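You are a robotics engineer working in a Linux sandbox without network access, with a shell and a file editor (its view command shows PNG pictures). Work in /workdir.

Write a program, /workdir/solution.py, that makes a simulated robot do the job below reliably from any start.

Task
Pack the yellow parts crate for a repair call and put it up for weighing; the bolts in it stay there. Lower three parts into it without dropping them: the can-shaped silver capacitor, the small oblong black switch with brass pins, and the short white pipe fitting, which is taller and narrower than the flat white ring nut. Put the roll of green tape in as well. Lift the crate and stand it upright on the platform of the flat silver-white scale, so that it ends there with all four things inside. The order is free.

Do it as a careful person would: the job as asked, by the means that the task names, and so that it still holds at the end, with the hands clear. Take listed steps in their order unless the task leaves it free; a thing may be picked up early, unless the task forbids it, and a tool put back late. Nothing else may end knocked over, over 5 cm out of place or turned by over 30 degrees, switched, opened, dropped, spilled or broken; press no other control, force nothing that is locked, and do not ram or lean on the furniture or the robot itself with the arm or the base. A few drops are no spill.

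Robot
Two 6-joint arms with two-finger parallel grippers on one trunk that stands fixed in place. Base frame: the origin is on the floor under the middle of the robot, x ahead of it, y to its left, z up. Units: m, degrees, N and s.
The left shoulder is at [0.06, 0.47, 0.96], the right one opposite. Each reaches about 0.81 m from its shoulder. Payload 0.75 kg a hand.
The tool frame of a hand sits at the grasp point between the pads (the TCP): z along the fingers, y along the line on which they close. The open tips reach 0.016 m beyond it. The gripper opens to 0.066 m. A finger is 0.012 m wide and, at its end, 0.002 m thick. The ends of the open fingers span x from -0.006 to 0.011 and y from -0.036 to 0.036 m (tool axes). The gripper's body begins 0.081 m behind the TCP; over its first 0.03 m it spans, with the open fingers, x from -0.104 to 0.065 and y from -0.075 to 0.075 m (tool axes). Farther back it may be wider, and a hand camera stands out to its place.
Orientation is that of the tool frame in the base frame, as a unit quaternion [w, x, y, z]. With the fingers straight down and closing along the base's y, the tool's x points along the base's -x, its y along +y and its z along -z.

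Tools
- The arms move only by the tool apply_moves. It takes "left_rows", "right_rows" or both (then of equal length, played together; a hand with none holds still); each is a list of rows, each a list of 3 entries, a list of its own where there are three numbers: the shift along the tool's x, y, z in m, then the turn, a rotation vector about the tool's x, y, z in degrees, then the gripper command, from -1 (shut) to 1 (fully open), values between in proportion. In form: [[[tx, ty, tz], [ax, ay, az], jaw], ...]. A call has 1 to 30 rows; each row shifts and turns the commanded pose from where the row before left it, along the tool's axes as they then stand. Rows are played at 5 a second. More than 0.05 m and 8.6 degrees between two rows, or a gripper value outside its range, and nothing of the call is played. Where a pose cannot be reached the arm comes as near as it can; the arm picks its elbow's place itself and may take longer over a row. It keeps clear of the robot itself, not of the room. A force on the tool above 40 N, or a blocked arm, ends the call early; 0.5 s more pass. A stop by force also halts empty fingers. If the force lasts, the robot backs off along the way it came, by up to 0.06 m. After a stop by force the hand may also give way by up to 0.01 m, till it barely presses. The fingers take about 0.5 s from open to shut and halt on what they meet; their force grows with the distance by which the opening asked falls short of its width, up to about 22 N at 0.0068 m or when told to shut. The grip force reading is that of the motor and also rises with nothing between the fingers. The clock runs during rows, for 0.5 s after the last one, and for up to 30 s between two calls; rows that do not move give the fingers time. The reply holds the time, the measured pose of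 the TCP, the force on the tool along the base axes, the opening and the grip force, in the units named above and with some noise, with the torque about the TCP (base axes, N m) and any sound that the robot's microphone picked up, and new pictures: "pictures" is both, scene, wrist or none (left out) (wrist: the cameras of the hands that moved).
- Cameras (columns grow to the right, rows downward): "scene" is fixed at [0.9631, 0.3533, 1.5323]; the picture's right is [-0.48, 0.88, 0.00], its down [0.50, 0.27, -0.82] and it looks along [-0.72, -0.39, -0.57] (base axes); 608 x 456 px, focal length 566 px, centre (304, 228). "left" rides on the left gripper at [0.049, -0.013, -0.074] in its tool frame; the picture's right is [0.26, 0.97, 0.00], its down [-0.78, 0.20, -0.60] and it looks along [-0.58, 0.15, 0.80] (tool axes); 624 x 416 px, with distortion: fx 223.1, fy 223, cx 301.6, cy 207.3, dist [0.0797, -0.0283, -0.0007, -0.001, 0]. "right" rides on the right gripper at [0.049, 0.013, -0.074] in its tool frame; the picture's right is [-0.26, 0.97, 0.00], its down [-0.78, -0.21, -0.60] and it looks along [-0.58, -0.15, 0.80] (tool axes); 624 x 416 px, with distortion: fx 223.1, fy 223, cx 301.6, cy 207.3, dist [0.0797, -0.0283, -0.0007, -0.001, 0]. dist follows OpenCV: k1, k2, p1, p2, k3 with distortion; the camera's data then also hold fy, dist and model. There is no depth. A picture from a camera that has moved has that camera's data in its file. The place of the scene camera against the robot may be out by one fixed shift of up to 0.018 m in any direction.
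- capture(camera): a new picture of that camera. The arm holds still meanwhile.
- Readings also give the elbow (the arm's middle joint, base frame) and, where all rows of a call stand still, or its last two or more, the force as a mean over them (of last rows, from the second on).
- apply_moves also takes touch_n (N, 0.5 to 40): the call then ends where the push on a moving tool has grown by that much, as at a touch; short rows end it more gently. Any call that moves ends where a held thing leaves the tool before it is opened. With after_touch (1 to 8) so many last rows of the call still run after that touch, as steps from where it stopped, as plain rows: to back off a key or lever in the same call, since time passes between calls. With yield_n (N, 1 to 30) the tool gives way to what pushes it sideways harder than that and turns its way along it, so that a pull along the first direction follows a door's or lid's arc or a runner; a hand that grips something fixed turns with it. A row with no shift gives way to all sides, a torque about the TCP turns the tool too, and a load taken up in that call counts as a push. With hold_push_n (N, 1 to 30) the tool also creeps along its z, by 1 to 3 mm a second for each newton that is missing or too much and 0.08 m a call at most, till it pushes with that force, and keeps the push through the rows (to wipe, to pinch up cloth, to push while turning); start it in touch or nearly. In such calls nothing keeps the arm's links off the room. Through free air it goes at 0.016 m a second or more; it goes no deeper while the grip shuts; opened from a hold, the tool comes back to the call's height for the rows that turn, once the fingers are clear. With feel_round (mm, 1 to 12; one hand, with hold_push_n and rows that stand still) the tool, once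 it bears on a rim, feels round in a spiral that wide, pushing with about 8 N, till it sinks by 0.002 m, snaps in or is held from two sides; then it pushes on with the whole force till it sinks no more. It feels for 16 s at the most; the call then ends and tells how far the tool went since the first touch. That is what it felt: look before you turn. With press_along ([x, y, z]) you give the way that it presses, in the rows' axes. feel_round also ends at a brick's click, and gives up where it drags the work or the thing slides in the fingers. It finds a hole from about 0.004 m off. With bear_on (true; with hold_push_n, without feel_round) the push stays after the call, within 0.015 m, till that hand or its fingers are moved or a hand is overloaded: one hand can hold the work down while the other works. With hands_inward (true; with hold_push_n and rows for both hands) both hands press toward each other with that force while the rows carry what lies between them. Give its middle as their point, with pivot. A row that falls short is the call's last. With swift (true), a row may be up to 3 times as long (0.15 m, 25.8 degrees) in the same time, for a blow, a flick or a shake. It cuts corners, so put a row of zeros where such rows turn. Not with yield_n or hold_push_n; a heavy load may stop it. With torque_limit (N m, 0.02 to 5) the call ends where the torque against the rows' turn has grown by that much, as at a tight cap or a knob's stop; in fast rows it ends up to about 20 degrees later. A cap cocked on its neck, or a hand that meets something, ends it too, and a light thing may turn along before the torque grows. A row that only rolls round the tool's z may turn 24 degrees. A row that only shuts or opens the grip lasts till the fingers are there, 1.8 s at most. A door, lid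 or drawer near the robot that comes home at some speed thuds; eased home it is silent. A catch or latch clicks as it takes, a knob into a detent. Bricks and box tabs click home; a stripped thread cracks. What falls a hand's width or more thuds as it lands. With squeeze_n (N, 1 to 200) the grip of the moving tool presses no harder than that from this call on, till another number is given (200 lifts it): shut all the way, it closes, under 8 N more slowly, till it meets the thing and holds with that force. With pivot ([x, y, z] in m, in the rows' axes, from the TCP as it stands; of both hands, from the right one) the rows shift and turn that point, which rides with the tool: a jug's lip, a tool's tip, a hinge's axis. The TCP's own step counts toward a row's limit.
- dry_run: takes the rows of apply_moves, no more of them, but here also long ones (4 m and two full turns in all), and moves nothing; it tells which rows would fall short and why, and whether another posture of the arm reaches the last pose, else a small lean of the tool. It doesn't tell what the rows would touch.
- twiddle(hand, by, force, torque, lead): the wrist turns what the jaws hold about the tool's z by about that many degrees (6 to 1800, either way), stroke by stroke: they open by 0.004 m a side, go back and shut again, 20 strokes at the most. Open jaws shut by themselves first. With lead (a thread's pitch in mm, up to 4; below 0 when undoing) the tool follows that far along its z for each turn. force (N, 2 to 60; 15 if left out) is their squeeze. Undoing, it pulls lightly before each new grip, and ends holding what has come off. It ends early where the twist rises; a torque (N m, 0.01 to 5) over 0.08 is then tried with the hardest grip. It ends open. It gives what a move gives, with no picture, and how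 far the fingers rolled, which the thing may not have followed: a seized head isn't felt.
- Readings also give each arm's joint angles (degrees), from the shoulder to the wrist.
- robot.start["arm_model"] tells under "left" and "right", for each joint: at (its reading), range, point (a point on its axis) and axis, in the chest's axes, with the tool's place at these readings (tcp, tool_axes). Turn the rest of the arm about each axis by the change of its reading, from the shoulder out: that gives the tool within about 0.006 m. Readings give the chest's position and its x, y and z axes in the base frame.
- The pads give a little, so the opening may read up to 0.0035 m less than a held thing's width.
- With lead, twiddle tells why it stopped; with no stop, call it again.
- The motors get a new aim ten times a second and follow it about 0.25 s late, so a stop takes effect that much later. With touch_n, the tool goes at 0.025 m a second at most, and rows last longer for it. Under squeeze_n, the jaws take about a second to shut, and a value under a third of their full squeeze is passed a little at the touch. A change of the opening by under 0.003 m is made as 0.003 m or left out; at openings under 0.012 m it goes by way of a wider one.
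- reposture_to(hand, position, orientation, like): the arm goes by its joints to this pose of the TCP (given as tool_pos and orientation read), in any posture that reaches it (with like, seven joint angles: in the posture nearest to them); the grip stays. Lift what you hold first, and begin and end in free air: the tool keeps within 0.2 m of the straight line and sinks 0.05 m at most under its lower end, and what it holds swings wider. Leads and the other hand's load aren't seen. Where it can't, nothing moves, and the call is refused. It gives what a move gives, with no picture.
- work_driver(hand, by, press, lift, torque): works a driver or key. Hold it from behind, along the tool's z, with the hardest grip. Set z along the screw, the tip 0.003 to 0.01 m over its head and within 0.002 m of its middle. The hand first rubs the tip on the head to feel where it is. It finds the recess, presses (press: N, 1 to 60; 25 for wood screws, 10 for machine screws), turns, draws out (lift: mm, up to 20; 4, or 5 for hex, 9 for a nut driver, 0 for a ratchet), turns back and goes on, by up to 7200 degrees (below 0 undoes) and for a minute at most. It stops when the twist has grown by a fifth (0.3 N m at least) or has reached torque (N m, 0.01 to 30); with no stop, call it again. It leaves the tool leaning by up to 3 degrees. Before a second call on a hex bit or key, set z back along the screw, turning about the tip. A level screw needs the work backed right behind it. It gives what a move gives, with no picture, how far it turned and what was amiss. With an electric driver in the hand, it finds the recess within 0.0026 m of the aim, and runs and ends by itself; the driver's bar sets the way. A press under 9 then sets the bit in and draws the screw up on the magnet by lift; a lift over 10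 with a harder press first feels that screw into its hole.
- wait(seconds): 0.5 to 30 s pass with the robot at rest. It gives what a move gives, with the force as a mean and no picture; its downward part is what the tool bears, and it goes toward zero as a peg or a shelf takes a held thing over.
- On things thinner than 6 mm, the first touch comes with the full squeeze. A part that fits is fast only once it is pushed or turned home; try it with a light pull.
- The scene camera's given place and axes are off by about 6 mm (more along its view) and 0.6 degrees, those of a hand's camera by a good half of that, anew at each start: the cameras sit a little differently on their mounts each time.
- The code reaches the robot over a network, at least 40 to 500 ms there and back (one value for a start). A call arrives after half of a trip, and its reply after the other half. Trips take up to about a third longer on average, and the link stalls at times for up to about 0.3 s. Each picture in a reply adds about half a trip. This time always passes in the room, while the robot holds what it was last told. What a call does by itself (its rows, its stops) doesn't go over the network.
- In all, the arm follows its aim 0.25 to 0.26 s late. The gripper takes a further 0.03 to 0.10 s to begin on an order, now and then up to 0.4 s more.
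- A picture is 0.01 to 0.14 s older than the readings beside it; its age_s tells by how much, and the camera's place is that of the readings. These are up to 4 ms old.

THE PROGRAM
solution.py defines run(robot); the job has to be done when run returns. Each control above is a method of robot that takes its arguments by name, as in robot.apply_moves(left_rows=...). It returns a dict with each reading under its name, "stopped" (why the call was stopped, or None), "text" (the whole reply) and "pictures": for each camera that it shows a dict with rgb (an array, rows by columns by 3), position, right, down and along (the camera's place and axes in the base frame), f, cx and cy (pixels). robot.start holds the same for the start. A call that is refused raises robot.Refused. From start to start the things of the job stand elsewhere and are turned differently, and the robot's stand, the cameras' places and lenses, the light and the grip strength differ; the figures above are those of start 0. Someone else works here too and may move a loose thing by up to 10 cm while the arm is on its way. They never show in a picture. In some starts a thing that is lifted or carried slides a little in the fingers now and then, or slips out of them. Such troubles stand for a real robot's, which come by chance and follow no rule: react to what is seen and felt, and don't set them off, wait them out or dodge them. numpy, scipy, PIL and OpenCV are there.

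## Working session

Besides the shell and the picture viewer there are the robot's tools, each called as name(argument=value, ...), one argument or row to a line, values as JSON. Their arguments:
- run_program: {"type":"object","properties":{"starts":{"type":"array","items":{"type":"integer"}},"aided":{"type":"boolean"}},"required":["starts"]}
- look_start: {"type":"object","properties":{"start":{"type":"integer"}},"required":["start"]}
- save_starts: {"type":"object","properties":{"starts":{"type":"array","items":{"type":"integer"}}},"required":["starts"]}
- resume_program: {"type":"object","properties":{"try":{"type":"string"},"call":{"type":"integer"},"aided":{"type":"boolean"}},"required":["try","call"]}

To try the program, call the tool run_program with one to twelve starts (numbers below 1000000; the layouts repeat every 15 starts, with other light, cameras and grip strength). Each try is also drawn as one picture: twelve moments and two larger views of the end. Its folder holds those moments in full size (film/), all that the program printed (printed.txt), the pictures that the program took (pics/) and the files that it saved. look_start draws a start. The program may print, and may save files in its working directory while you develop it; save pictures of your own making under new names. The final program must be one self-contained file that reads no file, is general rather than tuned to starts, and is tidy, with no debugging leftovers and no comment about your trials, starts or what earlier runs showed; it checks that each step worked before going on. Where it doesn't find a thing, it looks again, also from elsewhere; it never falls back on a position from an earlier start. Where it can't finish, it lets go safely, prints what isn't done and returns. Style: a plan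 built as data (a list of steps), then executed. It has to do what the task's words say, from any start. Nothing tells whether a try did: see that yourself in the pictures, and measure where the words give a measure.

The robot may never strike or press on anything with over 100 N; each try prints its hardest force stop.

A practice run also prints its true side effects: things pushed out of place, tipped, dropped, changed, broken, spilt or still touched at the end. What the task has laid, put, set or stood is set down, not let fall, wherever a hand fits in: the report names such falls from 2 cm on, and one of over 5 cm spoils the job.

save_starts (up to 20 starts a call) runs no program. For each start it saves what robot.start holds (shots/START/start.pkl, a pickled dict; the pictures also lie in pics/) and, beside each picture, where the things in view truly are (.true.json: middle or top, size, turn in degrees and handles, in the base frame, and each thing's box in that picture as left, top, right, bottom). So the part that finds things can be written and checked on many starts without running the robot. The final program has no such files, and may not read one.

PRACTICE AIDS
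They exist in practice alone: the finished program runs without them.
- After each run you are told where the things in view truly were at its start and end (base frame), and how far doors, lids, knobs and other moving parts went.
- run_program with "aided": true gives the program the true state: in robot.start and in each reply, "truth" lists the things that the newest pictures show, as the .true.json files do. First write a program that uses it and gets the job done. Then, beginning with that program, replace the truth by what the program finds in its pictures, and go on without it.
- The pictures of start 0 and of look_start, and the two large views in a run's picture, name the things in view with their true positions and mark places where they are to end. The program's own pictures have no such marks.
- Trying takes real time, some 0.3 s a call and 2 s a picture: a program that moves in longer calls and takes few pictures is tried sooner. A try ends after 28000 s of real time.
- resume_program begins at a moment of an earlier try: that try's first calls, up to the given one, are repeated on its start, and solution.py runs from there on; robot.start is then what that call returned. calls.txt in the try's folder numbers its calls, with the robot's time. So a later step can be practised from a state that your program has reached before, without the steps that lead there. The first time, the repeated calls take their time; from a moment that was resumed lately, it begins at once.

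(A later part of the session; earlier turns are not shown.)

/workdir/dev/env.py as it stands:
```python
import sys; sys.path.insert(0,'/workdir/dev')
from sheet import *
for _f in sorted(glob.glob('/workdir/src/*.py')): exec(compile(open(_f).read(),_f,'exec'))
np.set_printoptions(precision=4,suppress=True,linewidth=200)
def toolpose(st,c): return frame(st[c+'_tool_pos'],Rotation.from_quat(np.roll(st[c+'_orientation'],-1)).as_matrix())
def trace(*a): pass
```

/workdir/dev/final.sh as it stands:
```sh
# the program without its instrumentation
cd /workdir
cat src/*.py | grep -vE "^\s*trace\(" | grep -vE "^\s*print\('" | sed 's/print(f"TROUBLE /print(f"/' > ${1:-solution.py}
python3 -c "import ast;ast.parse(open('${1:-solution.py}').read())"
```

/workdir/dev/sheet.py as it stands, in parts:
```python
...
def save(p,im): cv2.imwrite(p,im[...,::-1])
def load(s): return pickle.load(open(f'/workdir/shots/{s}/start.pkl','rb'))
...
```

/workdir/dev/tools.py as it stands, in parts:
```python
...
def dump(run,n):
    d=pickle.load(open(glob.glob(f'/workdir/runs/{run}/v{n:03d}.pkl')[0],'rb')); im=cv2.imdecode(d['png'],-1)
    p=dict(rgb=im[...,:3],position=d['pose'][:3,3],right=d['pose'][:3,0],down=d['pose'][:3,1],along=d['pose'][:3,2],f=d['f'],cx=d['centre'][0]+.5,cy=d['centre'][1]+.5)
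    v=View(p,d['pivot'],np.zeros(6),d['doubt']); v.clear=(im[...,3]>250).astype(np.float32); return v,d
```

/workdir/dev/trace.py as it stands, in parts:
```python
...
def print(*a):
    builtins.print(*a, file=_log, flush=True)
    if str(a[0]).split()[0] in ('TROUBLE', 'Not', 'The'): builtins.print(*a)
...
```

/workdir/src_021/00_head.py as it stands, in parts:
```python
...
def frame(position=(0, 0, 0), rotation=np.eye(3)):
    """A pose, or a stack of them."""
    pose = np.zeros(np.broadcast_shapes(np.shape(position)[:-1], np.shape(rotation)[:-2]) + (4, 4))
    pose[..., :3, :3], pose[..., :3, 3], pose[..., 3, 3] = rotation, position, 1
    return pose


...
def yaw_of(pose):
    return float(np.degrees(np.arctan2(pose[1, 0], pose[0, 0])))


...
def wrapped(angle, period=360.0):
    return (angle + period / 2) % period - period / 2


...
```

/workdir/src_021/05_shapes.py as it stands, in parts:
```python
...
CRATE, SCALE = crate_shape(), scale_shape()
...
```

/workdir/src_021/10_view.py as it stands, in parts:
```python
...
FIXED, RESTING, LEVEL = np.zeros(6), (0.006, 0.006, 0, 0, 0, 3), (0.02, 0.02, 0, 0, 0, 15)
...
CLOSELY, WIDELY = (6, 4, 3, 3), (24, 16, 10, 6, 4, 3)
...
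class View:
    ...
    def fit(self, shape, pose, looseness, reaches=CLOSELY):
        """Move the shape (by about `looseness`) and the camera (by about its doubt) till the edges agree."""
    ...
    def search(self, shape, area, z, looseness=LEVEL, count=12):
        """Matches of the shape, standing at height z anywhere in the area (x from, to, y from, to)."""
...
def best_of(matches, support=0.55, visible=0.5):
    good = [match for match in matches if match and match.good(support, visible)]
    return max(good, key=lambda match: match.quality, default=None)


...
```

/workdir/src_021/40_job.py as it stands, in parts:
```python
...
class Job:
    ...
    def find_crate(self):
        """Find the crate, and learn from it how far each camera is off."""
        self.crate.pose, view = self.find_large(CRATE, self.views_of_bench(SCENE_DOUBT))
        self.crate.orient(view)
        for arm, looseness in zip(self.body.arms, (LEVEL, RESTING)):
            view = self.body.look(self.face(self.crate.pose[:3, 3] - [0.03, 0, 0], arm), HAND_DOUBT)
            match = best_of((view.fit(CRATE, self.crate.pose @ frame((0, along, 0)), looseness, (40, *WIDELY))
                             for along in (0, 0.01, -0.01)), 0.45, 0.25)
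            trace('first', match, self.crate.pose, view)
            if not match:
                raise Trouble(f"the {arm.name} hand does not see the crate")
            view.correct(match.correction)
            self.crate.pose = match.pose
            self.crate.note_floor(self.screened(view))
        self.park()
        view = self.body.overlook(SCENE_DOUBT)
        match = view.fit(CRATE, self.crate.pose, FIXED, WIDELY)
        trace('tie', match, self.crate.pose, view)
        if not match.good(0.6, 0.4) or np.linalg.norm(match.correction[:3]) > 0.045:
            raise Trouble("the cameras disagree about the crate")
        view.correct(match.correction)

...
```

```bash
cd /workdir; cp dev/final_021.py solution.py; head -14 runs/022_start5007/log.txt | cut -c1-220; head -14 runs/022_start5007/calls.txt; cat dev/trace.py | head -50; cat runs/021_start5007/pics/007_left.json; cat runs/022_start5007/pics/007_left.json
```

```text
  1 mount 0.99/1.00/1 [0.301 0.476 1.162] 180 d [ 1  7 -8  0  0  0] c [0. 0. 0. 0. 0. 0.] e [0. 0. 0. 0. 0. 0.]
  2 mount 0.99/1.00/1 [ 0.299 -0.191  1.173] 180 d [ 0 -1  1  0  0  0] c [0. 0. 0. 0. 0. 0.] e [0. 0. 0. 0. 0. 0.]
STEP find the crate
  3 large 0.90/1.00/1 [ 0.373 -0.061  0.86 ] 0 d [] c [ 2.8  5.   6.3 -0.2  0.4  0. ] e [0. 0. 0. 0. 0. 0.]
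  4 first 0.69/0.68/1 [ 0.37  -0.048  0.86 ] 3 d [-3 13  0  0  0  3] c [ 0.2 -1.4 -3.4  3.  -2.4 -0.2] e [0. 0. 0. 0. 0. 0.]
  5 first 0.93/0.59/1 [ 0.369 -0.049  0.86 ] 3 d [ 0 -1  0  0  0  0] c [ 0.7 -5.9  1.4  0.8  1.4 -1.2] e [0. 0. 0. 0. 0. 0.]
  6 tie 0.89/1.00/1 [ 0.369 -0.049  0.86 ] 3 d [0 0 0 0 0 0] c [-30.2  19.3  10.6   0.4   0.6   2.2] e [ 2.8  5.   6.3 -0.2  0.4  0. ]
STEP find the scale
  7 large 0.97/1.00/1 [ 0.548 -0.036  0.86 ] 2 d [] c [0. 0. 0. 0. 0. 0.] e [-27.4  24.3  16.9   0.3   1.1   2.3]
STEP look over the bench
  8 tape 0.97/0.58/1 [ 0.341 -0.259  0.86 ] 1 d [] c [0. 0. 0. 0. 0. 0.] e [-27.4  24.3  16.9   0.3   1.1   2.3]
  9 fitting 0.96/1.00/1 [ 0.496 -0.377  0.86 ] 0 d [] c [0. 0. 0. 0. 0. 0.] e [-27.4  24.3  16.9   0.3   1.1   2.3]
 10 capacitor 0.46/1.00/1 [0.34  0.164 0.86 ] 141 d [] c [0. 0. 0. 0. 0. 0.] e [-27.4  24.3  16.9   0.3   1.1   2.3]
 11 switch 0.82/1.00/1 [0.556 0.156 0.86 ] -87 d [] c [0. 0. 0. 0. 0. 0.] e [-27.4  24.3  16.9   0.3   1.1   2.3]
1 1.6 s apply_moves
2 5.3 s apply_moves
3 5.7 s capture
4 17.6 s apply_moves
5 17.9 s capture
6 19.3 s apply_moves
7 24.6 s apply_moves
8 29.4 s apply_moves
9 29.7 s capture
10 34.7 s apply_moves
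11 35.0 s capture
12 35.6 s capture
13 41.0 s capture
14 53.9 s apply_moves


import builtins, pickle, zlib
_count = [0]
_log = open('log.txt', 'w')
def print(*a):
    builtins.print(*a, file=_log, flush=True)
    if str(a[0]).split()[0] in ('TROUBLE', 'Not', 'The'): builtins.print(*a)
def trace(tag, match, expected, view, crate=None):
    _count[0] += 1
    K = [1e3, 1e3, 1e3, 1, 1, 1]
    if match is None:
        print(f'{_count[0]:3d} {tag} none'); P = None
    else:
        d = difference(match.pose, expected) * K if expected is not None else np.zeros(0)
        print(f'{_count[0]:3d} {tag} {match.support:.2f}/{match.visible:.2f}/{int(match.marked)}', match.pose[:3, 3].round(3), round(yaw_of(match.pose)),
              'd', d.round().astype(int), 'c', (match.correction * K).round(1), 'e', (view.error * K).round(1))
        P = frame(view.pivot) @ inverse(nudged(frame(view.pivot), match.correction)) @ match.pose
    im = (view.rgb * (0.6 + 0.4 * view.clear[..., None])).clip(0, 255).astype(np.uint8)
    if P is not None:
        for u in view.pixels(match.shape.seen_from(view.eye_in(P))[0], P).round().astype(int):
            if 0 <= u[0] < im.shape[1] and 0 <= u[1] < im.shape[0]: im[u[1], u[0]] = (255, 0, 0)
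    cv2.putText(im, f'{_count[0]} {tag}', (4, 18), 0, 0.6, (0, 255, 255), 2)
    cv2.imwrite(f't{_count[0]:03d}.jpg', im[..., ::-1], [cv2.IMWRITE_JPEG_QUALITY, 90])
    pickle.dump(dict(tag=tag, png=cv2.imencode('.png', np.dstack([view.rgb.clip(0, 255), view.clear * 255]).astype(np.uint8))[1], pose=view.pose, pivot=view.pivot, f=view.f,
                     centre=view.centre, truth=_truth[0], blinds=[(b.corners, T) for b, T in view.blinds], scale=_job[0].scale if _job else None, doubt=view.doubt, expected=expected, found=None if match is None else match.pose,
                     crate=crate and crate.pose, things=crate and {n: (t.shape.size, t.shape.radius, t.pose) for n, t in crate.things.items()}), open(f'v{_count[0]:03d}.pkl', 'wb'))
np.set_printoptions(precision=4, suppress=True, linewidth=200)

_truth, _job = [None], []
_init0 = Job.__init__
class _Spy:
    def __init__(self, robot): self._r = robot
    def __getattr__(self, k): return getattr(self._r, k)
    def capture(self, **k):
        r = self._r.capture(**k); _truth[0] = r.get('truth'); return r
def _init1(self, robot):
    _init0(self, _Spy(robot)); _job.append(self)
Job.__init__ = _init1
{"position": [0.2943, -0.0042, 1.1169], "right": [-0.2452, 0.9414, -0.2316], "down": [0.7722, 0.3341, 0.5404], "along": [0.5861, -0.0464, -0.8089], "f": 223.1, "cx": 301.6, "cy": 207.3, "fy": 223.0, "dist": [0.0797, -0.0283, -0.0007, -0.001, 0], "model": "radial", "age_s": 0.035}{"position": [0.2937, -0.0045, 1.1157], "right": [-0.2497, 0.9391, -0.2363], "down": [0.7694, 0.3406, 0.5404], "along": [0.588, -0.0468, -0.8075], "f": 223.1, "cx": 301.6, "cy": 207.3, "fy": 223.0, "dist": [0.0797, -0.0283, -0.0007, -0.001, 0], "model": "radial", "age_s": 0.016}
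```

```bash
cd /workdir; cat > dev/yawstat.py <<'E'
import glob,re,json,numpy as np
tr={}
for s in range(15):
    d=json.load(open(glob.glob(f'/workdir/shots/{s}/**/*scene.true.json',recursive=True)[0]))
    th=d['things'] if isinstance(d,dict) and 'things' in d else d
    for t in (th if isinstance(th,list) else th.values()):
        if isinstance(t,dict) and t.get('name')=='parts bin': tr[s]=t
print(tr[0])
rows=[]
for f in sorted(glob.glob('/workdir/runs/0[12]*/log.txt')):
    run=f.split('/')[-2]
    if int(run[:3])<13: continue
    s=int(run.split('start')[1])%15
    L=[l for l in open(f) if re.match(r'\s*\d+ (large|first|tie) ',l)][:4]
    if len(L)<4 or 'tie' not in L[3]: continue
    def g(l):
        m=re.search(r'(\d\.\d\d)/\S+ \[(.*?)\] (-?\d+) d .*c \[(.*?)\] e',l); return float(m[1]),np.array(m[2].split(),float),int(m[3]),np.array(m[4].split(),float)
    A=[g(l) for l in L]; y=[v for k,v in tr[s].items() if 'turn' in k or k=='yaw'][0]
    w=lambda a:(a-y+90)%180-90
    rows.append([w(A[0][2]),w(A[1][2]),w(A[2][2]),np.linalg.norm(A[3][3][:3]),A[1][0],A[2][0]])
rows=np.array(rows); print(len(rows)); print('rms',np.sqrt((rows**2).mean(0)).round(2)); print('max',np.abs(rows).max(0).round(1)); print(np.sort(rows[:,3]).round()); print(np.sort(rows[:,4]))
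E
python3 dev/yawstat.py
```

```text
{'name': 'parts bin', 'centre': [0.37, 0.0, 0.922], 'size': [0.15, 0.235, 0.125], 'yaw': 0.0, 'tilt': 0, 'foot_top_z': [0.86, 0.985], 'handles': [[0.37, -0.115, 0.925]], 'box': [198, 225, 374, 377]}
59
rms [ 0.49  2.21  1.8  14.17  0.88  0.82]
max [ 1.   4.   4.  37.4  1.   1. ]
[ 2.  2.  3.  6.  6.  7.  7.  7.  7.  7.  7.  8.  8.  8.  8.  9.  9.  9.
 10. 10. 10. 11. 11. 11. 12. 12. 12. 12. 12. 12. 13. 13. 13. 13. 13. 13.
 14. 14. 14. 14. 14. 15. 15. 15. 15. 16. 16. 16. 18. 18. 18. 18. 19. 19.
 19. 22. 25. 29. 37.]
[0.66 0.67 0.69 0.69 0.69 0.71 0.71 0.72 0.74 0.74 0.75 0.78 0.78 0.79
 0.79 0.8  0.81 0.81 0.82 0.83 0.84 0.84 0.86 0.87 0.87 0.87 0.88 0.89
 0.89 0.91 0.91 0.91 0.91 0.91 0.92 0.92 0.92 0.92 0.93 0.93 0.93 0.93
 0.95 0.95 0.96 0.96 0.97 0.97 0.98 0.99 0.99 0.99 0.99 0.99 0.99 0.99
 1.   1.   1.  ]
```

```bash
cd /workdir/dev; export OPENBLAS_NUM_THREADS=1; cat > t_first.py <<'E'
from tools import *
import re
from multiprocessing import Pool
def one(f):
    run=f.split('/')[-2]
    L=[l for l in open(f) if re.match(r'\s*\d+ (large|first|tie) ',l)][:4]
    if len(L)<4 or 'tie' not in L[3]: return None
    ns=[int(l.split()[0]) for l in L]
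    out=[]
    for loose in ((LEVEL,RESTING),((0.02,0.02,0,0,0,0.7),(0.006,0.006,0,0,0,0.7))):
        pose=dump(run,ns[1])[1]['expected']; y0=yaw_of(pose); r=[]
        for n,lo in zip(ns[1:3],loose):
            v,d=dump(run,n)
            m=best_of((v.fit(CRATE,pose@frame((0,a,0)),lo,(40,*WIDELY)) for a in (0,.01,-.01)),0.45,0.25)
            if not m: r+=[0,0]; continue
            pose=m.pose; r+=[m.support,m.correction[5]]
        v,d=dump(run,ns[3]); m=v.fit(CRATE,pose,FIXED,WIDELY)
        out+=r+[wrapped(yaw_of(pose)-y0),m.support,1e3*np.linalg.norm(m.correction[:3])]
    return out
fs=[f for f in sorted(glob.glob('/workdir/runs/0[12]*/log.txt')) if int(f.split('/')[-2][:3])>=13]
R=np.array([r for r in Pool(4).map(one,fs) if r])
print(len(R)); 
for k in (0,7):
    X=R[:,k:k+7]; print('mean',np.abs(X).mean(0).round(2)); print('min ',X.min(0).round(2)); print('max ',X.max(0).round(2))
E
python3 t_first.py
```

```text
59
mean [ 0.88  0.19  0.82  0.89  1.39  0.95 13.32]
min  [ 0.66 -0.6   0.62 -2.33 -1.82  0.81  2.3 ]
max  [ 1.    0.53  1.    2.38  4.22  1.   37.51]
mean [ 0.89  1.84  0.83  1.32  0.14  0.97 11.16]
min  [ 0.66 -3.83  0.64 -4.17 -0.21  0.85  1.81]
max  [ 1.    3.01  1.    2.88  0.43  1.   25.53]
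```

```bash
cd /workdir; python3 - <<'E'
p='src/40_job.py'
s=open(p).read()
a='''        for arm, looseness in zip(self.body.arms, (LEVEL, RESTING)):
'''
b='''        for arm, slack in zip(self.body.arms, (0.02, 0.006)):
            looseness = (slack, slack, 0, 0, 0, 0.7)   # the scene camera tells the turn better than a hand does
'''
assert a in s
open(p,'w').write(s.replace(a,b))
E
sh dev/final.sh; diff dev/final_021.py solution.py; awk 'length>120' solution.py | wc -l; python3 -m pyflakes solution.py 2>&1 | head; grep -nE "print\(|open\(|truth|trace" solution.py
```

```text
1217c1217,1218
<         for arm, looseness in zip(self.body.arms, (LEVEL, RESTING)):
---
>         for arm, slack in zip(self.body.arms, (0.02, 0.006)):
>             looseness = (slack, slack, 0, 0, 0, 0.7)   # the scene camera tells the turn better than a hand does
0
python3.13: No module named pyflakes
1599:            print(f"{words}: {trouble}")
1619:    print("Not done: " + "; ".join(left) if left else "The packed crate stands on the scale.")
```

run_program(
  starts=[9012,9013,9014,31500,31501,31502,64203,64204,64205,250506,250509,250511],
)

```text
start 9012: the program ran to its end; ended at 302 s after 131 calls; force stops 0; side effects: none; picture: runs/023_start9012/film.png
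truly, at the start (base frame, m): run capacitor middle [0.35, 0.165, 0.909], turned 157.0 degrees; parts bin middle [0.37, -0.05, 0.922], turned 0.0 degrees; pressure switch middle [0.561, 0.139, 0.873], turned -90.0 degrees; union tailpiece middle [0.483, -0.393, 0.881], turned 65.0 degrees; insulating tape middle [0.334, -0.263, 0.869], turned -32.0 degrees; kitchen scale pan top [0.55, -0.032, 0.878], turned 0.0 degrees; hex bolt middle [0.34, 0.013, 0.869], turned 13.0 degrees; hex bolt middle [0.343, -0.116, 0.869], turned -18.0 degrees; hex bolt middle [0.341, -0.027, 0.869], turned -10.0 degrees; hex bolt middle [0.401, -0.122, 0.869], turned -4.0 degrees; hex bolt middle [0.346, -0.076, 0.869], turned 2.0 degrees; hex bolt middle [0.395, 0.015, 0.869], turned 24.0 degrees; hex bolt middle [0.392, -0.073, 0.869], turned 2.0 degrees; hex bolt middle [0.397, -0.034, 0.869], turned -5.0 degrees; kitchen scale middle [0.55, -0.05, 0.869], turned 0.0 degrees; kitchen scale tare button middle [0.605, -0.136, 0.879], slid to -0.0 (shut 0.0, open 0.002)
truly, at the end (base frame, m): run capacitor middle [0.524, 0.018, 0.934], turned 151.0 degrees; parts bin middle [0.53, -0.023, 0.94], turned -11.0 degrees; pressure switch middle [0.524, -0.035, 0.898], turned 163.0 degrees; union tailpiece middle [0.488, -0.08, 0.903], turned -176.0 degrees; insulating tape middle [0.572, -0.001, 0.897], turned -7.0 degrees; long nut driver middle [0.548, 0.437, 0.871], turned -90.0 degrees; steel parts dish middle [0.45, 0.79, 0.881], turned -90.0 degrees; rubber mallet middle [0.65, 0.72, 0.889], turned -86.0 degrees; pliers middle [0.428, -0.888, 0.868], turned -20.0 degrees
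truly, parts that move: kitchen scale tare button slides from 0 (shut) to 2 (open) mm: -0 at the start, -0 to -0 on the way, -0 at the end; shaft seal box lid turns from 0 (shut) to 150 (open) degrees: -0 at the start, -0 to -0 on the way, -0 at the end; repair kit box lid turns from 0 (shut) to 150 (open) degrees: -0 at the start, -0 to -0 on the way, -0 at the end; bearing box lid turns from 0 (shut) to 150 (open) degrees: -0 at the start, -0 to -0 on the way, -0 at the end; upper puller jaw turns from -6 (shut) to 28 (open) degrees: 19.3 at the start, 19.3 to 19.3 on the way, 19.3 at the end; front puller jaw turns from -6 (shut) to 28 (open) degrees: -1.2 at the start, -1.2 to -1.2 on the way, -1.2 at the end; puller screw turns from -14400 (shut) to 480 (open) degrees: -0 at the start, -0 to -0 on the way, -0 at the end
The packed crate stands on the scale.

start 9013: the program ran to its end; ended at 280 s after 123 calls; force stops 0; side effects: none; picture: runs/023_start9013/film.png
truly, at the start (base frame, m): run capacitor middle [0.478, 0.193, 0.909], turned 39.0 degrees; parts bin middle [0.364, -0.001, 0.922], turned 0.0 degrees; pressure switch middle [0.406, 0.309, 0.873], turned 151.0 degrees; union tailpiece middle [0.505, -0.163, 0.881], turned -179.0 degrees; insulating tape middle [0.348, -0.175, 0.869], turned 120.0 degrees; kitchen scale pan top [0.55, 0.018, 0.878], turned 0.0 degrees; hex bolt middle [0.337, -0.067, 0.869], turned -18.0 degrees; hex bolt middle [0.34, -0.027, 0.869], turned 3.0 degrees; hex bolt middle [0.334, 0.061, 0.869], turned 13.0 degrees; hex bolt middle [0.396, -0.073, 0.869], turned -4.0 degrees; hex bolt middle [0.386, -0.023, 0.869], turned 2.0 degrees; hex bolt middle [0.335, 0.022, 0.869], turned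 -10.0 degrees; hex bolt middle [0.389, 0.064, 0.869], turned 24.0 degrees; hex bolt middle [0.39, 0.015, 0.869], turned -5.0 degrees; kitchen scale middle [0.55, 0.0, 0.869], turned 0.0 degrees; kitchen scale tare button middle [0.605, -0.086, 0.879], slid to -0.0 (shut 0.0, open 0.002)
truly, at the end (base frame, m): run capacitor middle [0.548, 0.11, 0.931], turned 94.0 degrees; parts bin middle [0.531, 0.025, 0.94], turned -12.0 degrees; pressure switch middle [0.539, 0.03, 0.9], turned 171.0 degrees; union tailpiece middle [0.495, -0.04, 0.903], turned -94.0 degrees; insulating tape middle [0.557, -0.03, 0.898], turned 66.0 degrees; long nut driver middle [0.548, 0.487, 0.871], turned -90.0 degrees; housing screw middle [0.515, -0.64, 0.864], turned -10.0 degrees; pliers middle [0.428, -0.838, 0.868], turned -20.0 degrees; steel parts dish middle [0.45, 0.84, 0.881], turned -90.0 degrees; wire brush middle [0.6, -0.72, 0.88], turned -82.0 degrees
truly, parts that move: kitchen scale tare button slides from 0 (shut) to 2 (open) mm: -0 at the start, -0 to -0 on the way, -0 at the end
The packed crate stands on the scale.

start 9014: the program ran to its end; ended at 288 s after 126 calls; force stops 0; side effects: none; picture: runs/023_start9014/film.png
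truly, at the start (base frame, m): run capacitor middle [0.312, 0.302, 0.909], turned 123.0 degrees; parts bin middle [0.351, -0.021, 0.922], turned 166.0 degrees; pressure switch middle [0.41, 0.183, 0.873], turned 33.0 degrees; union tailpiece middle [0.456, -0.317, 0.881], turned 46.0 degrees; insulating tape middle [0.344, -0.24, 0.869], turned 154.0 degrees; kitchen scale pan top [0.55, 0.018, 0.878], turned 0.0 degrees; hex bolt middle [0.312, -0.078, 0.869], turned -170.0 degrees; hex bolt middle [0.365, -0.089, 0.869], turned 179.0 degrees; hex bolt middle [0.321, -0.031, 0.869], turned 162.0 degrees; hex bolt middle [0.373, -0.05, 0.869], turned 157.0 degrees; hex bolt middle [0.335, 0.006, 0.869], turned 168.0 degrees; hex bolt middle [0.38, -0.001, 0.869], turned 169.0 degrees; hex bolt middle [0.337, 0.056, 0.869], turned 163.0 degrees; long nut driver middle [0.548, 0.487, 0.871], turned -90.0 degrees; kitchen scale middle [0.55, 0.0, 0.869], turned 0.0 degrees
truly, at the end (base frame, m): run capacitor middle [0.538, 0.072, 0.931], turned 112.0 degrees; parts bin middle [0.527, 0.025, 0.94], turned 169.0 degrees; pressure switch middle [0.553, 0.025, 0.895], turned -7.0 degrees; union tailpiece middle [0.513, -0.049, 0.928], turned 28.0 degrees; insulating tape middle [0.522, -0.052, 0.897], turned 91.0 degrees; long nut driver middle [0.548, 0.487, 0.871], turned -90.0 degrees; housing screw middle [0.515, -0.64, 0.864], turned -10.0 degrees; pliers middle [0.428, -0.838, 0.868], turned -20.0 degrees; wire brush middle [0.6, -0.72, 0.88], turned -82.0 degrees
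truly, parts that move: kitchen scale tare button slides from 0 (shut) to 2 (open) mm: -0 at the start, -0 to -0 on the way, -0 at the end; upper puller jaw turns from -6 (shut) to 28 (open) degrees: 19.3 at the start, 19.3 to 19.3 on the way, 19.3 at the end; front puller jaw turns from -6 (shut) to 28 (open) degrees: -1.2 at the start, -1.2 to -1.2 on the way, -1.2 at the end; puller spindle slides from -60 (shut) to 2 (open) mm: 0 at the start, 0 to 0 on the way, 0 at the end
The packed crate stands on the scale.

start 31500: the program ran to its end; ended at 291 s after 117 calls; force stops 0; side effects: none; picture: runs/023_start31500/film.png
truly, at the start (base frame, m): run capacitor middle [0.375, 0.168, 0.909], turned -57.0 degrees; parts bin middle [0.37, 0.0, 0.922], turned 0.0 degrees; pressure switch middle [0.427, 0.279, 0.873], turned -99.0 degrees; union tailpiece middle [0.411, -0.318, 0.881], turned 115.0 degrees; insulating tape middle [0.413, -0.18, 0.869], turned -8.0 degrees; kitchen scale pan top [0.55, 0.018, 0.878], turned 0.0 degrees; hex bolt middle [0.34, 0.063, 0.869], turned 13.0 degrees; hex bolt middle [0.343, -0.066, 0.869], turned -18.0 degrees; hex bolt middle [0.341, 0.023, 0.869], turned -10.0 degrees; hex bolt middle [0.346, -0.026, 0.869], turned 2.0 degrees; hex bolt middle [0.395, 0.065, 0.869], turned 24.0 degrees; hex bolt middle [0.401, -0.072, 0.869], turned -4.0 degrees; hex bolt middle [0.392, -0.023, 0.869], turned 2.0 degrees; hex bolt middle [0.397, 0.016, 0.869], turned -5.0 degrees; kitchen scale middle [0.55, 0.0, 0.869], turned 0.0 degrees; kitchen scale tare button middle [0.605, -0.086, 0.879], slid to -0.0 (shut 0.0, open 0.002)
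truly, at the end (base frame, m): run capacitor middle [0.532, 0.066, 0.934], turned -89.0 degrees; parts bin middle [0.531, 0.024, 0.94], turned -11.0 degrees; pressure switch middle [0.541, 0.029, 0.9], turned 177.0 degrees; union tailpiece middle [0.493, -0.038, 0.903], turned 97.0 degrees; insulating tape middle [0.56, -0.028, 0.898], turned -32.0 degrees; housing screw middle [0.515, -0.64, 0.864], turned -10.0 degrees; pliers middle [0.428, -0.838, 0.868], turned -20.0 degrees; wire brush middle [0.6, -0.72, 0.88], turned -82.0 degrees
truly, parts that move: kitchen scale tare button slides from 0 (shut) to 2 (open) mm: -0 at the start, -0 to -0 on the way, -0 at the end
The packed crate stands on the scale.

start 31501: the program ran to its end; ended at 286 s after 129 calls; force stops 0; side effects: none; picture: runs/023_start31501/film.png
truly, at the start (base frame, m): run capacitor middle [0.415, 0.216, 0.909], turned -41.0 degrees; parts bin middle [0.352, -0.032, 0.922], turned -4.0 degrees; pressure switch middle [0.492, 0.162, 0.873], turned 111.0 degrees; union tailpiece middle [0.472, -0.382, 0.881], turned 125.0 degrees; insulating tape middle [0.337, -0.36, 0.869], turned -178.0 degrees; kitchen scale pan top [0.55, -0.032, 0.878], turned 0.0 degrees; hex bolt middle [0.32, -0.095, 0.869], turned -22.0 degrees; hex bolt middle [0.378, -0.106, 0.869], turned -8.0 degrees; hex bolt middle [0.326, -0.056, 0.869], turned -2.0 degrees; hex bolt middle [0.373, -0.056, 0.869], turned -2.0 degrees; hex bolt middle [0.325, -0.007, 0.869], turned -14.0 degrees; hex bolt middle [0.38, -0.018, 0.869], turned -9.0 degrees; hex bolt middle [0.327, 0.033, 0.869], turned 8.0 degrees; hex bolt middle [0.382, 0.031, 0.869], turned 20.0 degrees; long nut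 driver middle [0.548, 0.437, 0.871], turned -90.0 degrees; kitchen scale middle [0.55, -0.05, 0.869], turned 0.0 degrees
truly, at the end (base frame, m): run capacitor middle [0.543, 0.059, 0.931], turned 38.0 degrees; parts bin middle [0.528, -0.025, 0.94], turned -10.0 degrees; pressure switch middle [0.546, -0.023, 0.9], turned 175.0 degrees; union tailpiece middle [0.522, -0.072, 0.915], turned 143.0 degrees; insulating tape middle [0.544, -0.105, 0.891], turned 179.0 degrees; kitchen scale pan top [0.55, -0.032, 0.878], turned 0.0 degrees; long nut driver middle [0.548, 0.437, 0.871], turned -90.0 degrees; steel parts dish middle [0.45, 0.79, 0.881], turned -90.0 degrees; rubber mallet middle [0.65, 0.72, 0.889], turned -86.0 degrees; pliers middle [0.428, -0.887, 0.868], turned -20.0 degrees
truly, parts that move: kitchen scale tare button slides from 0 (shut) to 2 (open) mm: -0 at the start, -0 to -0 on the way, -0 at the end; upper puller jaw turns from -6 (shut) to 28 (open) degrees: 19.3 at the start, 19.3 to 19.3 on the way, 19.3 at the end; front puller jaw turns from -6 (shut) to 28 (open) degrees: -1.2 at the start, -1.2 to -1.2 on the way, -1.2 at the end; puller spindle slides from -60 (shut) to 2 (open) mm: 0 at the start, 0 to 0 on the way, 0 at the end
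The packed crate stands on the scale.

start 31502: the program ran to its end; ended at 287 s after 123 calls; force stops 0; side effects: none; picture: runs/023_start31502/film.png
truly, at the start (base frame, m): run capacitor middle [0.379, 0.166, 0.909], turned 30.0 degrees; parts bin middle [0.354, -0.056, 0.922], turned -13.0 degrees; pressure switch middle [0.45, 0.254, 0.873], turned 36.0 degrees; union tailpiece middle [0.421, -0.388, 0.881], turned -52.0 degrees; insulating tape middle [0.37, -0.243, 0.869], turned 28.0 degrees; kitchen scale pan top [0.55, -0.032, 0.878], turned 0.0 degrees; hex bolt middle [0.313, -0.114, 0.869], turned -30.0 degrees; hex bolt middle [0.325, -0.076, 0.869], turned -10.0 degrees; hex bolt middle [0.369, -0.133, 0.869], turned -17.0 degrees; hex bolt middle [0.371, -0.083, 0.869], turned -11.0 degrees; hex bolt middle [0.331, -0.027, 0.869], turned -23.0 degrees; hex bolt middle [0.383, -0.046, 0.869], turned -18.0 degrees; hex bolt middle [0.339, 0.012, 0.869], turned 0.0 degrees; long nut driver middle [0.548, 0.437, 0.871], turned -90.0 degrees; kitchen scale middle [0.55, -0.05, 0.869], turned 0.0 degrees
truly, at the end (base frame, m): run capacitor middle [0.534, 0.021, 0.931], turned -65.0 degrees; parts bin middle [0.53, -0.024, 0.94], turned -11.0 degrees; pressure switch middle [0.55, -0.023, 0.9], turned 171.0 degrees; union tailpiece middle [0.497, -0.072, 0.908], turned -56.0 degrees; insulating tape middle [0.547, -0.108, 0.897], turned -38.0 degrees; kitchen scale pan top [0.55, -0.032, 0.878], turned 0.0 degrees; long nut driver middle [0.548, 0.437, 0.871], turned -90.0 degrees; pliers middle [0.428, -0.887, 0.868], turned -20.0 degrees
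truly, parts that move: kitchen scale tare button slides from 0 (shut) to 2 (open) mm: -0 at the start, -0 to -0 on the way, -0 at the end; upper puller jaw turns from -6 (shut) to 28 (open) degrees: 19.3 at the start, 19.3 to 19.3 on the way, 19.3 at the end; front puller jaw turns from -6 (shut) to 28 (open) degrees: -1.2 at the start, -1.2 to -1.2 on the way, -1.2 at the end
The packed crate stands on the scale.

start 64203: the program ran to its end; ended at 274 s after 124 calls; force stops 0; side effects: none; picture: runs/023_start64203/film.png
truly, at the start (base frame, m): run capacitor middle [0.36, 0.114, 0.909], turned -131.0 degrees; parts bin middle [0.37, -0.05, 0.922], turned 0.0 degrees; pressure switch middle [0.477, 0.253, 0.873], turned 149.0 degrees; union tailpiece middle [0.511, -0.322, 0.881], turned -20.0 degrees; insulating tape middle [0.355, -0.351, 0.869], turned -2.0 degrees; kitchen scale pan top [0.55, -0.032, 0.878], turned 0.0 degrees; hex bolt middle [0.343, -0.116, 0.869], turned -18.0 degrees; hex bolt middle [0.401, -0.122, 0.869], turned -4.0 degrees; hex bolt middle [0.346, -0.076, 0.869], turned 2.0 degrees; hex bolt middle [0.392, -0.073, 0.869], turned 2.0 degrees; hex bolt middle [0.341, -0.027, 0.869], turned -10.0 degrees; hex bolt middle [0.397, -0.034, 0.869], turned -5.0 degrees; hex bolt middle [0.34, 0.013, 0.869], turned 13.0 degrees; long nut driver middle [0.548, 0.437, 0.871], turned -90.0 degrees; hex bolt middle [0.395, 0.015, 0.869], turned 24.0 degrees; kitchen scale middle [0.55, -0.05, 0.869], turned 0.0 degrees
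truly, at the end (base frame, m): run capacitor middle [0.516, 0.015, 0.935], turned -50.0 degrees; parts bin middle [0.53, -0.024, 0.94], turned -12.0 degrees; pressure switch middle [0.53, -0.033, 0.897], turned 162.0 degrees; union tailpiece middle [0.495, -0.083, 0.903], turned 82.0 degrees; insulating tape middle [0.566, 0.0, 0.897], turned -4.0 degrees; kitchen scale pan top [0.55, -0.032, 0.878], turned 0.0 degrees; pliers middle [0.428, -0.888, 0.868], turned -20.0 degrees
truly, parts that move: kitchen scale tare button slides from 0 (shut) to 2 (open) mm: -0 at the start, -0 to -0 on the way, -0 at the end; front puller jaw turns from -6 (shut) to 28 (open) degrees: -1.2 at the start, -1.2 to -1.2 on the way, -1.2 at the end; upper puller jaw turns from -6 (shut) to 28 (open) degrees: 19.3 at the start, 19.3 to 19.3 on the way, 19.3 at the end; puller spindle slides from -60 (shut) to 2 (open) mm: 0 at the start, 0 to 0 on the way, 0 at the end
The packed crate stands on the scale.

start 64204: the program ran to its end; ended at 314 s after 127 calls; force stops 0; side effects: none; picture: runs/023_start64204/film.png
truly, at the start (base frame, m): run capacitor middle [0.278, 0.246, 0.909], turned 154.0 degrees; parts bin middle [0.32, -0.05, 0.922], turned 0.0 degrees; pressure switch middle [0.426, 0.161, 0.873], turned -151.0 degrees; union tailpiece middle [0.395, -0.343, 0.881], turned -66.0 degrees; insulating tape middle [0.292, -0.289, 0.869], turned -70.0 degrees; kitchen scale pan top [0.5, -0.032, 0.878], turned 0.0 degrees; hex bolt middle [0.293, -0.115, 0.869], turned -18.0 degrees; hex bolt middle [0.352, -0.122, 0.869], turned -4.0 degrees; hex bolt middle [0.296, -0.076, 0.869], turned 2.0 degrees; hex bolt middle [0.342, -0.072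, 0.869], turned 2.0 degrees; hex bolt middle [0.291, -0.027, 0.869], turned -10.0 degrees; hex bolt middle [0.347, -0.034, 0.869], turned -5.0 degrees; long nut driver middle [0.498, 0.437, 0.871], turned -90.0 degrees; hex bolt middle [0.29, 0.013, 0.869], turned 13.0 degrees; hex bolt middle [0.345, 0.015, 0.869], turned 24.0 degrees; kitchen scale middle [0.5, -0.05, 0.869], turned 0.0 degrees
truly, at the end (base frame, m): run capacitor middle [0.488, 0.026, 0.931], turned 43.0 degrees; parts bin middle [0.481, -0.024, 0.94], turned -11.0 degrees; pressure switch middle [0.486, -0.027, 0.895], turned 179.0 degrees; union tailpiece middle [0.471, -0.073, 0.914], turned -60.0 degrees; insulating tape middle [0.497, -0.105, 0.891], turned -69.0 degrees; kitchen scale pan top [0.5, -0.032, 0.878], turned 0.0 degrees; long nut driver middle [0.498, 0.437, 0.871], turned -90.0 degrees; steel parts dish middle [0.4, 0.79, 0.881], turned -90.0 degrees; rubber mallet middle [0.6, 0.72, 0.889], turned -86.0 degrees; wire brush middle [0.55, -0.77, 0.88], turned -82.0 degrees; pliers middle [0.378, -0.887, 0.868], turned -20.0 degrees
truly, parts that move: kitchen scale tare button slides from 0 (shut) to 2 (open) mm: -0 at the start, -0 to -0 on the way, -0 at the end
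The packed crate stands on the scale.

start 64205: the program ran to its end; ended at 273 s after 121 calls; force stops 0; side effects: none; picture: runs/023_start64205/film.png
truly, at the start (base frame, m): run capacitor middle [0.402, 0.085, 0.909], turned 65.0 degrees; parts bin middle [0.37, -0.1, 0.922], turned 0.0 degrees; pressure switch middle [0.534, 0.169, 0.873], turned 12.0 degrees; union tailpiece middle [0.427, -0.294, 0.881], turned -42.0 degrees; insulating tape middle [0.311, -0.398, 0.869], turned 48.0 degrees; kitchen scale pan top [0.55, -0.082, 0.878], turned 0.0 degrees; hex bolt middle [0.343, -0.165, 0.869], turned -18.0 degrees; hex bolt middle [0.346, -0.126, 0.869], turned 2.0 degrees; hex bolt middle [0.402, -0.172, 0.869], turned -4.0 degrees; hex bolt middle [0.392, -0.122, 0.869], turned 2.0 degrees; hex bolt middle [0.341, -0.077, 0.869], turned -10.0 degrees; hex bolt middle [0.397, -0.084, 0.869], turned -5.0 degrees; hex bolt middle [0.34, -0.037, 0.869], turned 13.0 degrees; hex bolt middle [0.395, -0.035, 0.869], turned 24.0 degrees; long nut driver middle [0.548, 0.387, 0.871], turned -90.0 degrees; steel parts dish middle [0.45, 0.74, 0.881], turned -90.0 degrees
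truly, at the end (base frame, m): run capacitor middle [0.52, -0.023, 0.907], turned 0.0 degrees; parts bin middle [0.551, -0.051, 0.94], turned 1.0 degrees; pressure switch middle [0.583, -0.102, 0.898], turned 23.0 degrees; union tailpiece middle [0.55, -0.117, 0.917], turned -54.0 degrees; insulating tape middle [0.566, -0.052, 0.897], turned 30.0 degrees; long nut driver middle [0.548, 0.387, 0.871], turned -90.0 degrees
truly, parts that move: kitchen scale tare button slides from 0 (shut) to 2 (open) mm: -0 at the start, -0 to -0 on the way, -0 at the end; shaft seal box lid turns from 0 (shut) to 150 (open) degrees: -0 at the start, -0 to -0 on the way, -0 at the end; repair kit box lid turns from 0 (shut) to 150 (open) degrees: -0 at the start, -0 to -0 on the way, -0 at the end
The packed crate stands on the scale.

start 250506: the program ran to its end; ended at 323 s after 134 calls; force stops 0; side effects: none; picture: runs/023_start250506/film.png
truly, at the start (base frame, m): run capacitor middle [0.255, 0.208, 0.909], turned 31.0 degrees; parts bin middle [0.311, -0.046, 0.922], turned -172.0 degrees; pressure switch middle [0.373, 0.236, 0.873], turned 35.0 degrees; union tailpiece middle [0.454, -0.276, 0.881], turned -166.0 degrees; insulating tape middle [0.31, -0.271, 0.869], turned 75.0 degrees; kitchen scale pan top [0.5, -0.032, 0.878], turned 0.0 degrees; hex bolt middle [0.296, -0.114, 0.869], turned -148.0 degrees; hex bolt middle [0.35, -0.104, 0.869], turned -159.0 degrees; hex bolt middle [0.287, -0.066, 0.869], turned -176.0 degrees; hex bolt middle [0.343, -0.064, 0.869], turned 179.0 degrees; hex bolt middle [0.286, -0.027, 0.869], turned -170.0 degrees; hex bolt middle [0.331, -0.017, 0.869], turned -169.0 degrees; long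 nut driver middle [0.498, 0.437, 0.871], turned -90.0 degrees; hex bolt middle [0.269, 0.021, 0.869], turned -175.0 degrees; hex bolt middle [0.328, 0.023, 0.869], turned 171.0 degrees; kitchen scale middle [0.5, -0.05, 0.869], turned 0.0 degrees
truly, at the end (base frame, m): run capacitor middle [0.489, 0.022, 0.934], turned 31.0 degrees; parts bin middle [0.479, -0.027, 0.94], turned 169.0 degrees; pressure switch middle [0.503, -0.024, 0.898], turned -6.0 degrees; union tailpiece middle [0.468, -0.099, 0.929], turned 177.0 degrees; insulating tape middle [0.477, -0.105, 0.897], turned 42.0 degrees; kitchen scale pan top [0.5, -0.032, 0.878], turned 0.0 degrees; long nut driver middle [0.498, 0.437, 0.871], turned -90.0 degrees; steel parts dish middle [0.4, 0.79, 0.881], turned -90.0 degrees; rubber mallet middle [0.6, 0.72, 0.889], turned -86.0 degrees; housing screw middle [0.473, -0.795, 0.864], turned 17.0 degrees; wire brush middle [0.55, -0.77, 0.88], turned -82.0 degrees; pliers middle [0.378, -0.887, 0.868], turned -20.0 degrees
truly, parts that move: kitchen scale tare button slides from 0 (shut) to 2 (open) mm: -0 at the start, -0 to -0 on the way, -0 at the end
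put the tape into the crate: the tape is not where it was
The packed crate stands on the scale.

start 250509: the program ran to its end; ended at 305 s after 142 calls; force stops 0; side effects: none; picture: runs/023_start250509/film.png
truly, at the start (base frame, m): run capacitor middle [0.457, 0.288, 0.909], turned -81.0 degrees; parts bin middle [0.355, -0.02, 0.922], turned -168.0 degrees; pressure switch middle [0.543, 0.196, 0.873], turned -5.0 degrees; union tailpiece middle [0.468, -0.264, 0.881], turned 164.0 degrees; insulating tape middle [0.359, -0.247, 0.869], turned -141.0 degrees; kitchen scale pan top [0.55, 0.018, 0.878], turned 0.0 degrees; hex bolt middle [0.309, 0.044, 0.869], turned -172.0 degrees; hex bolt middle [0.344, -0.089, 0.869], turned -144.0 degrees; hex bolt middle [0.332, -0.042, 0.869], turned -173.0 degrees; hex bolt middle [0.368, 0.05, 0.869], turned 174.0 degrees; hex bolt middle [0.329, -0.003, 0.869], turned -166.0 degrees; hex bolt middle [0.373, 0.01, 0.869], turned -166.0 degrees; hex bolt middle [0.397, -0.075, 0.869], turned -155.0 degrees; hex bolt middle [0.388, -0.037, 0.869], turned -178.0 degrees; kitchen scale middle [0.55, 0.0, 0.869], turned 0.0 degrees
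truly, at the end (base frame, m): run capacitor middle [0.548, 0.111, 0.935], turned -24.0 degrees; parts bin middle [0.529, 0.024, 0.94], turned 170.0 degrees; pressure switch middle [0.555, 0.028, 0.899], turned -5.0 degrees; union tailpiece middle [0.493, -0.012, 0.914], turned -161.0 degrees; insulating tape middle [0.547, -0.021, 0.899], turned -166.0 degrees; housing screw middle [0.515, -0.64, 0.864], turned -10.0 degrees; long nut driver middle [0.548, 0.487, 0.871], turned -90.0 degrees; pliers middle [0.428, -0.838, 0.868], turned -20.0 degrees; steel parts dish middle [0.45, 0.84, 0.881], turned -90.0 degrees; wire brush middle [0.6, -0.72, 0.88], turned -82.0 degrees; rubber mallet middle [0.65, 0.77, 0.889], turned -86.0 degrees
truly, parts that move: kitchen scale tare button slides from 0 (shut) to 2 (open) mm: -0 at the start, -0 to -0 on the way, -0 at the end; shaft seal box lid turns from 0 (shut) to 150 (open) degrees: -0 at the start, -0 to -0 on the way, -0 at the end; repair kit box lid turns from 0 (shut) to 150 (open) degrees: -0 at the start, -0 to -0 on the way, -0 at the end; bearing box lid turns from 0 (shut) to 150 (open) degrees: -0 at the start, -0 to -0 on the way, -0 at the end; front puller jaw turns from -6 (shut) to 28 (open) degrees: -1.2 at the start, -1.2 to -1.2 on the way, -1.2 at the end; upper puller jaw turns from -6 (shut) to 28 (open) degrees: 19.3 at the start, 19.3 to 19.3 on the way, 19.3 at the end; puller spindle slides from -60 (shut) to 2 (open) mm: 0 at the start, 0 to 0 on the way, 0 at the end; puller screw turns from -14400 (shut) to 480 (open) degrees: -0 at the start, -0 to -0 on the way, -0 at the end
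put the fitting into the crate: the fitting is not where it was
The packed crate stands on the scale.

start 250511: the program ran to its end; ended at 273 s after 124 calls; force stops 0; side effects: none; picture: runs/023_start250511/film.png
truly, at the start (base frame, m): run capacitor middle [0.367, 0.295, 0.909], turned 30.0 degrees; parts bin middle [0.354, -0.03, 0.922], turned -180.0 degrees; pressure switch middle [0.521, 0.244, 0.873], turned -104.0 degrees; union tailpiece middle [0.478, -0.228, 0.881], turned -58.0 degrees; insulating tape middle [0.358, -0.322, 0.869], turned -21.0 degrees; kitchen scale pan top [0.55, 0.018, 0.878], turned 0.0 degrees; hex bolt middle [0.329, -0.095, 0.869], turned -156.0 degrees; hex bolt middle [0.322, 0.042, 0.869], turned 176.0 degrees; hex bolt middle [0.327, -0.046, 0.869], turned 175.0 degrees; hex bolt middle [0.384, -0.093, 0.869], turned -167.0 degrees; hex bolt middle [0.332, -0.008, 0.869], turned -178.0 degrees; hex bolt middle [0.381, 0.035, 0.869], turned 162.0 degrees; hex bolt middle [0.383, -0.053, 0.869], turned 170.0 degrees; hex bolt middle [0.378, -0.004, 0.869], turned -177.0 degrees; kitchen scale middle [0.55, 0.0, 0.869], turned 0.0 degrees
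truly, at the end (base frame, m): run capacitor middle [0.585, 0.106, 0.931], turned 21.0 degrees; parts bin middle [0.529, 0.023, 0.94], turned 170.0 degrees; pressure switch middle [0.545, 0.034, 0.901], turned 176.0 degrees; union tailpiece middle [0.495, -0.011, 0.913], turned -48.0 degrees; insulating tape middle [0.551, -0.018, 0.898], turned -33.0 degrees; housing screw middle [0.515, -0.64, 0.864], turned -10.0 degrees; long nut driver middle [0.548, 0.487, 0.871], turned -90.0 degrees; pliers middle [0.428, -0.838, 0.868], turned -20.0 degrees; wire brush middle [0.6, -0.72, 0.88], turned -82.0 degrees
truly, parts that move: kitchen scale tare button slides from 0 (shut) to 2 (open) mm: -0 at the start, -0 to -0 on the way, -0 at the end; shaft seal box lid turns from 0 (shut) to 150 (open) degrees: -0 at the start, -0 to -0 on the way, -0 at the end; repair kit box lid turns from 0 (shut) to 150 (open) degrees: -0 at the start, -0 to -0 on the way, -0 at the end
The packed crate stands on the scale.
```

```bash
cd /workdir; cmp solution.py runs/023_start9012/solution.py && echo "same file"; ls runs/023_start9012/film | tail -4; python3 - <<'E'
import numpy as np, glob
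from PIL import Image, ImageDraw
# crate x,y,yaw ; capacitor, switch, fitting, tape (true end positions of the last run) ; pan middle
D={9012:((.53,-.023,-11),[(.524,.018),(.524,-.035),(.488,-.08),(.572,-.001)],(.55,-.032)),
9013:((.531,.025,-12),[(.548,.11),(.539,.03),(.495,-.04),(.557,-.03)],(.55,.018)),
9014:((.527,.025,-11),[(.538,.072),(.553,.025),(.513,-.049),(.522,-.052)],(.55,.018)),
31500:((.531,.024,-11),[(.532,.066),(.541,.029),(.493,-.038),(.56,-.028)],(.55,.018)),
31501:((.528,-.025,-10),[(.543,.059),(.546,-.023),(.522,-.072),(.544,-.105)],(.55,-.032)),
31502:((.53,-.024,-11),[(.534,.021),(.55,-.023),(.497,-.072),(.547,-.108)],(.55,-.032)),
64203:((.53,-.024,-12),[(.516,.015),(.53,-.033),(.495,-.083),(.566,0)],(.55,-.032)),
64204:((.481,-.024,-11),[(.488,.026),(.486,-.027),(.471,-.073),(.497,-.105)],(.5,-.032)),
64205:((.551,-.051,1),[(.52,-.023),(.583,-.102),(.55,-.117),(.566,-.052)],(.55,-.082)),
250506:((.479,-.027,-11),[(.489,.022),(.503,-.024),(.468,-.099),(.477,-.105)],(.5,-.032)),
250509:((.529,.024,-10),[(.548,.111),(.555,.028),(.493,-.012),(.547,-.021)],(.55,.018)),
250511:((.529,.023,-10),[(.585,.106),(.545,.034),(.495,-.011),(.551,-.018)],(.55,.018))}
S=Image.new('RGB',(4*456,3*342))
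for i,(s,((x,y,a),T,p)) in enumerate(D.items()):
    c,n=np.cos(np.radians(a)),np.sin(np.radians(a)); L=(np.array(T)-[x,y])@np.array([[c,-n],[n,c]])
    print(s,'least room from a middle to a wall mm',int(1000*(np.array([.075,.1175])-np.abs(L)).min()),'crate off pan middle mm',int(1000*np.hypot(x-p[0],y-p[1])))
    f=sorted(glob.glob(f'runs/023_start{s}/pics/*scene.png'))[-1]
    m=Image.open(f).convert('RGB').resize((456,342)); ImageDraw.Draw(m).text((4,4),str(s),fill=(255,0,0)); S.paste(m,(456*(i%4),342*(i//4)))
S.save('dev/b.png')
E
```

```text
same file
08_249s.png
09_275s.png
10_301s.png
11_302s.png
9012 least room from a middle to a wall mm 37 crate off pan middle mm 21
9013 least room from a middle to a wall mm 30 crate off pan middle mm 20
9014 least room from a middle to a wall mm 40 crate off pan middle mm 24
31500 least room from a middle to a wall mm 36 crate off pan middle mm 19
31501 least room from a middle to a wall mm 32 crate off pan middle mm 23
31502 least room from a middle to a wall mm 38 crate off pan middle mm 21
64203 least room from a middle to a wall mm 44 crate off pan middle mm 21
64204 least room from a middle to a wall mm 41 crate off pan middle mm 20
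64205 least room from a middle to a wall mm 43 crate off pan middle mm 31
250506 least room from a middle to a wall mm 40 crate off pan middle mm 21
250509 least room from a middle to a wall mm 28 crate off pan middle mm 21
250511 least room from a middle to a wall mm 26 crate off pan middle mm 21
```

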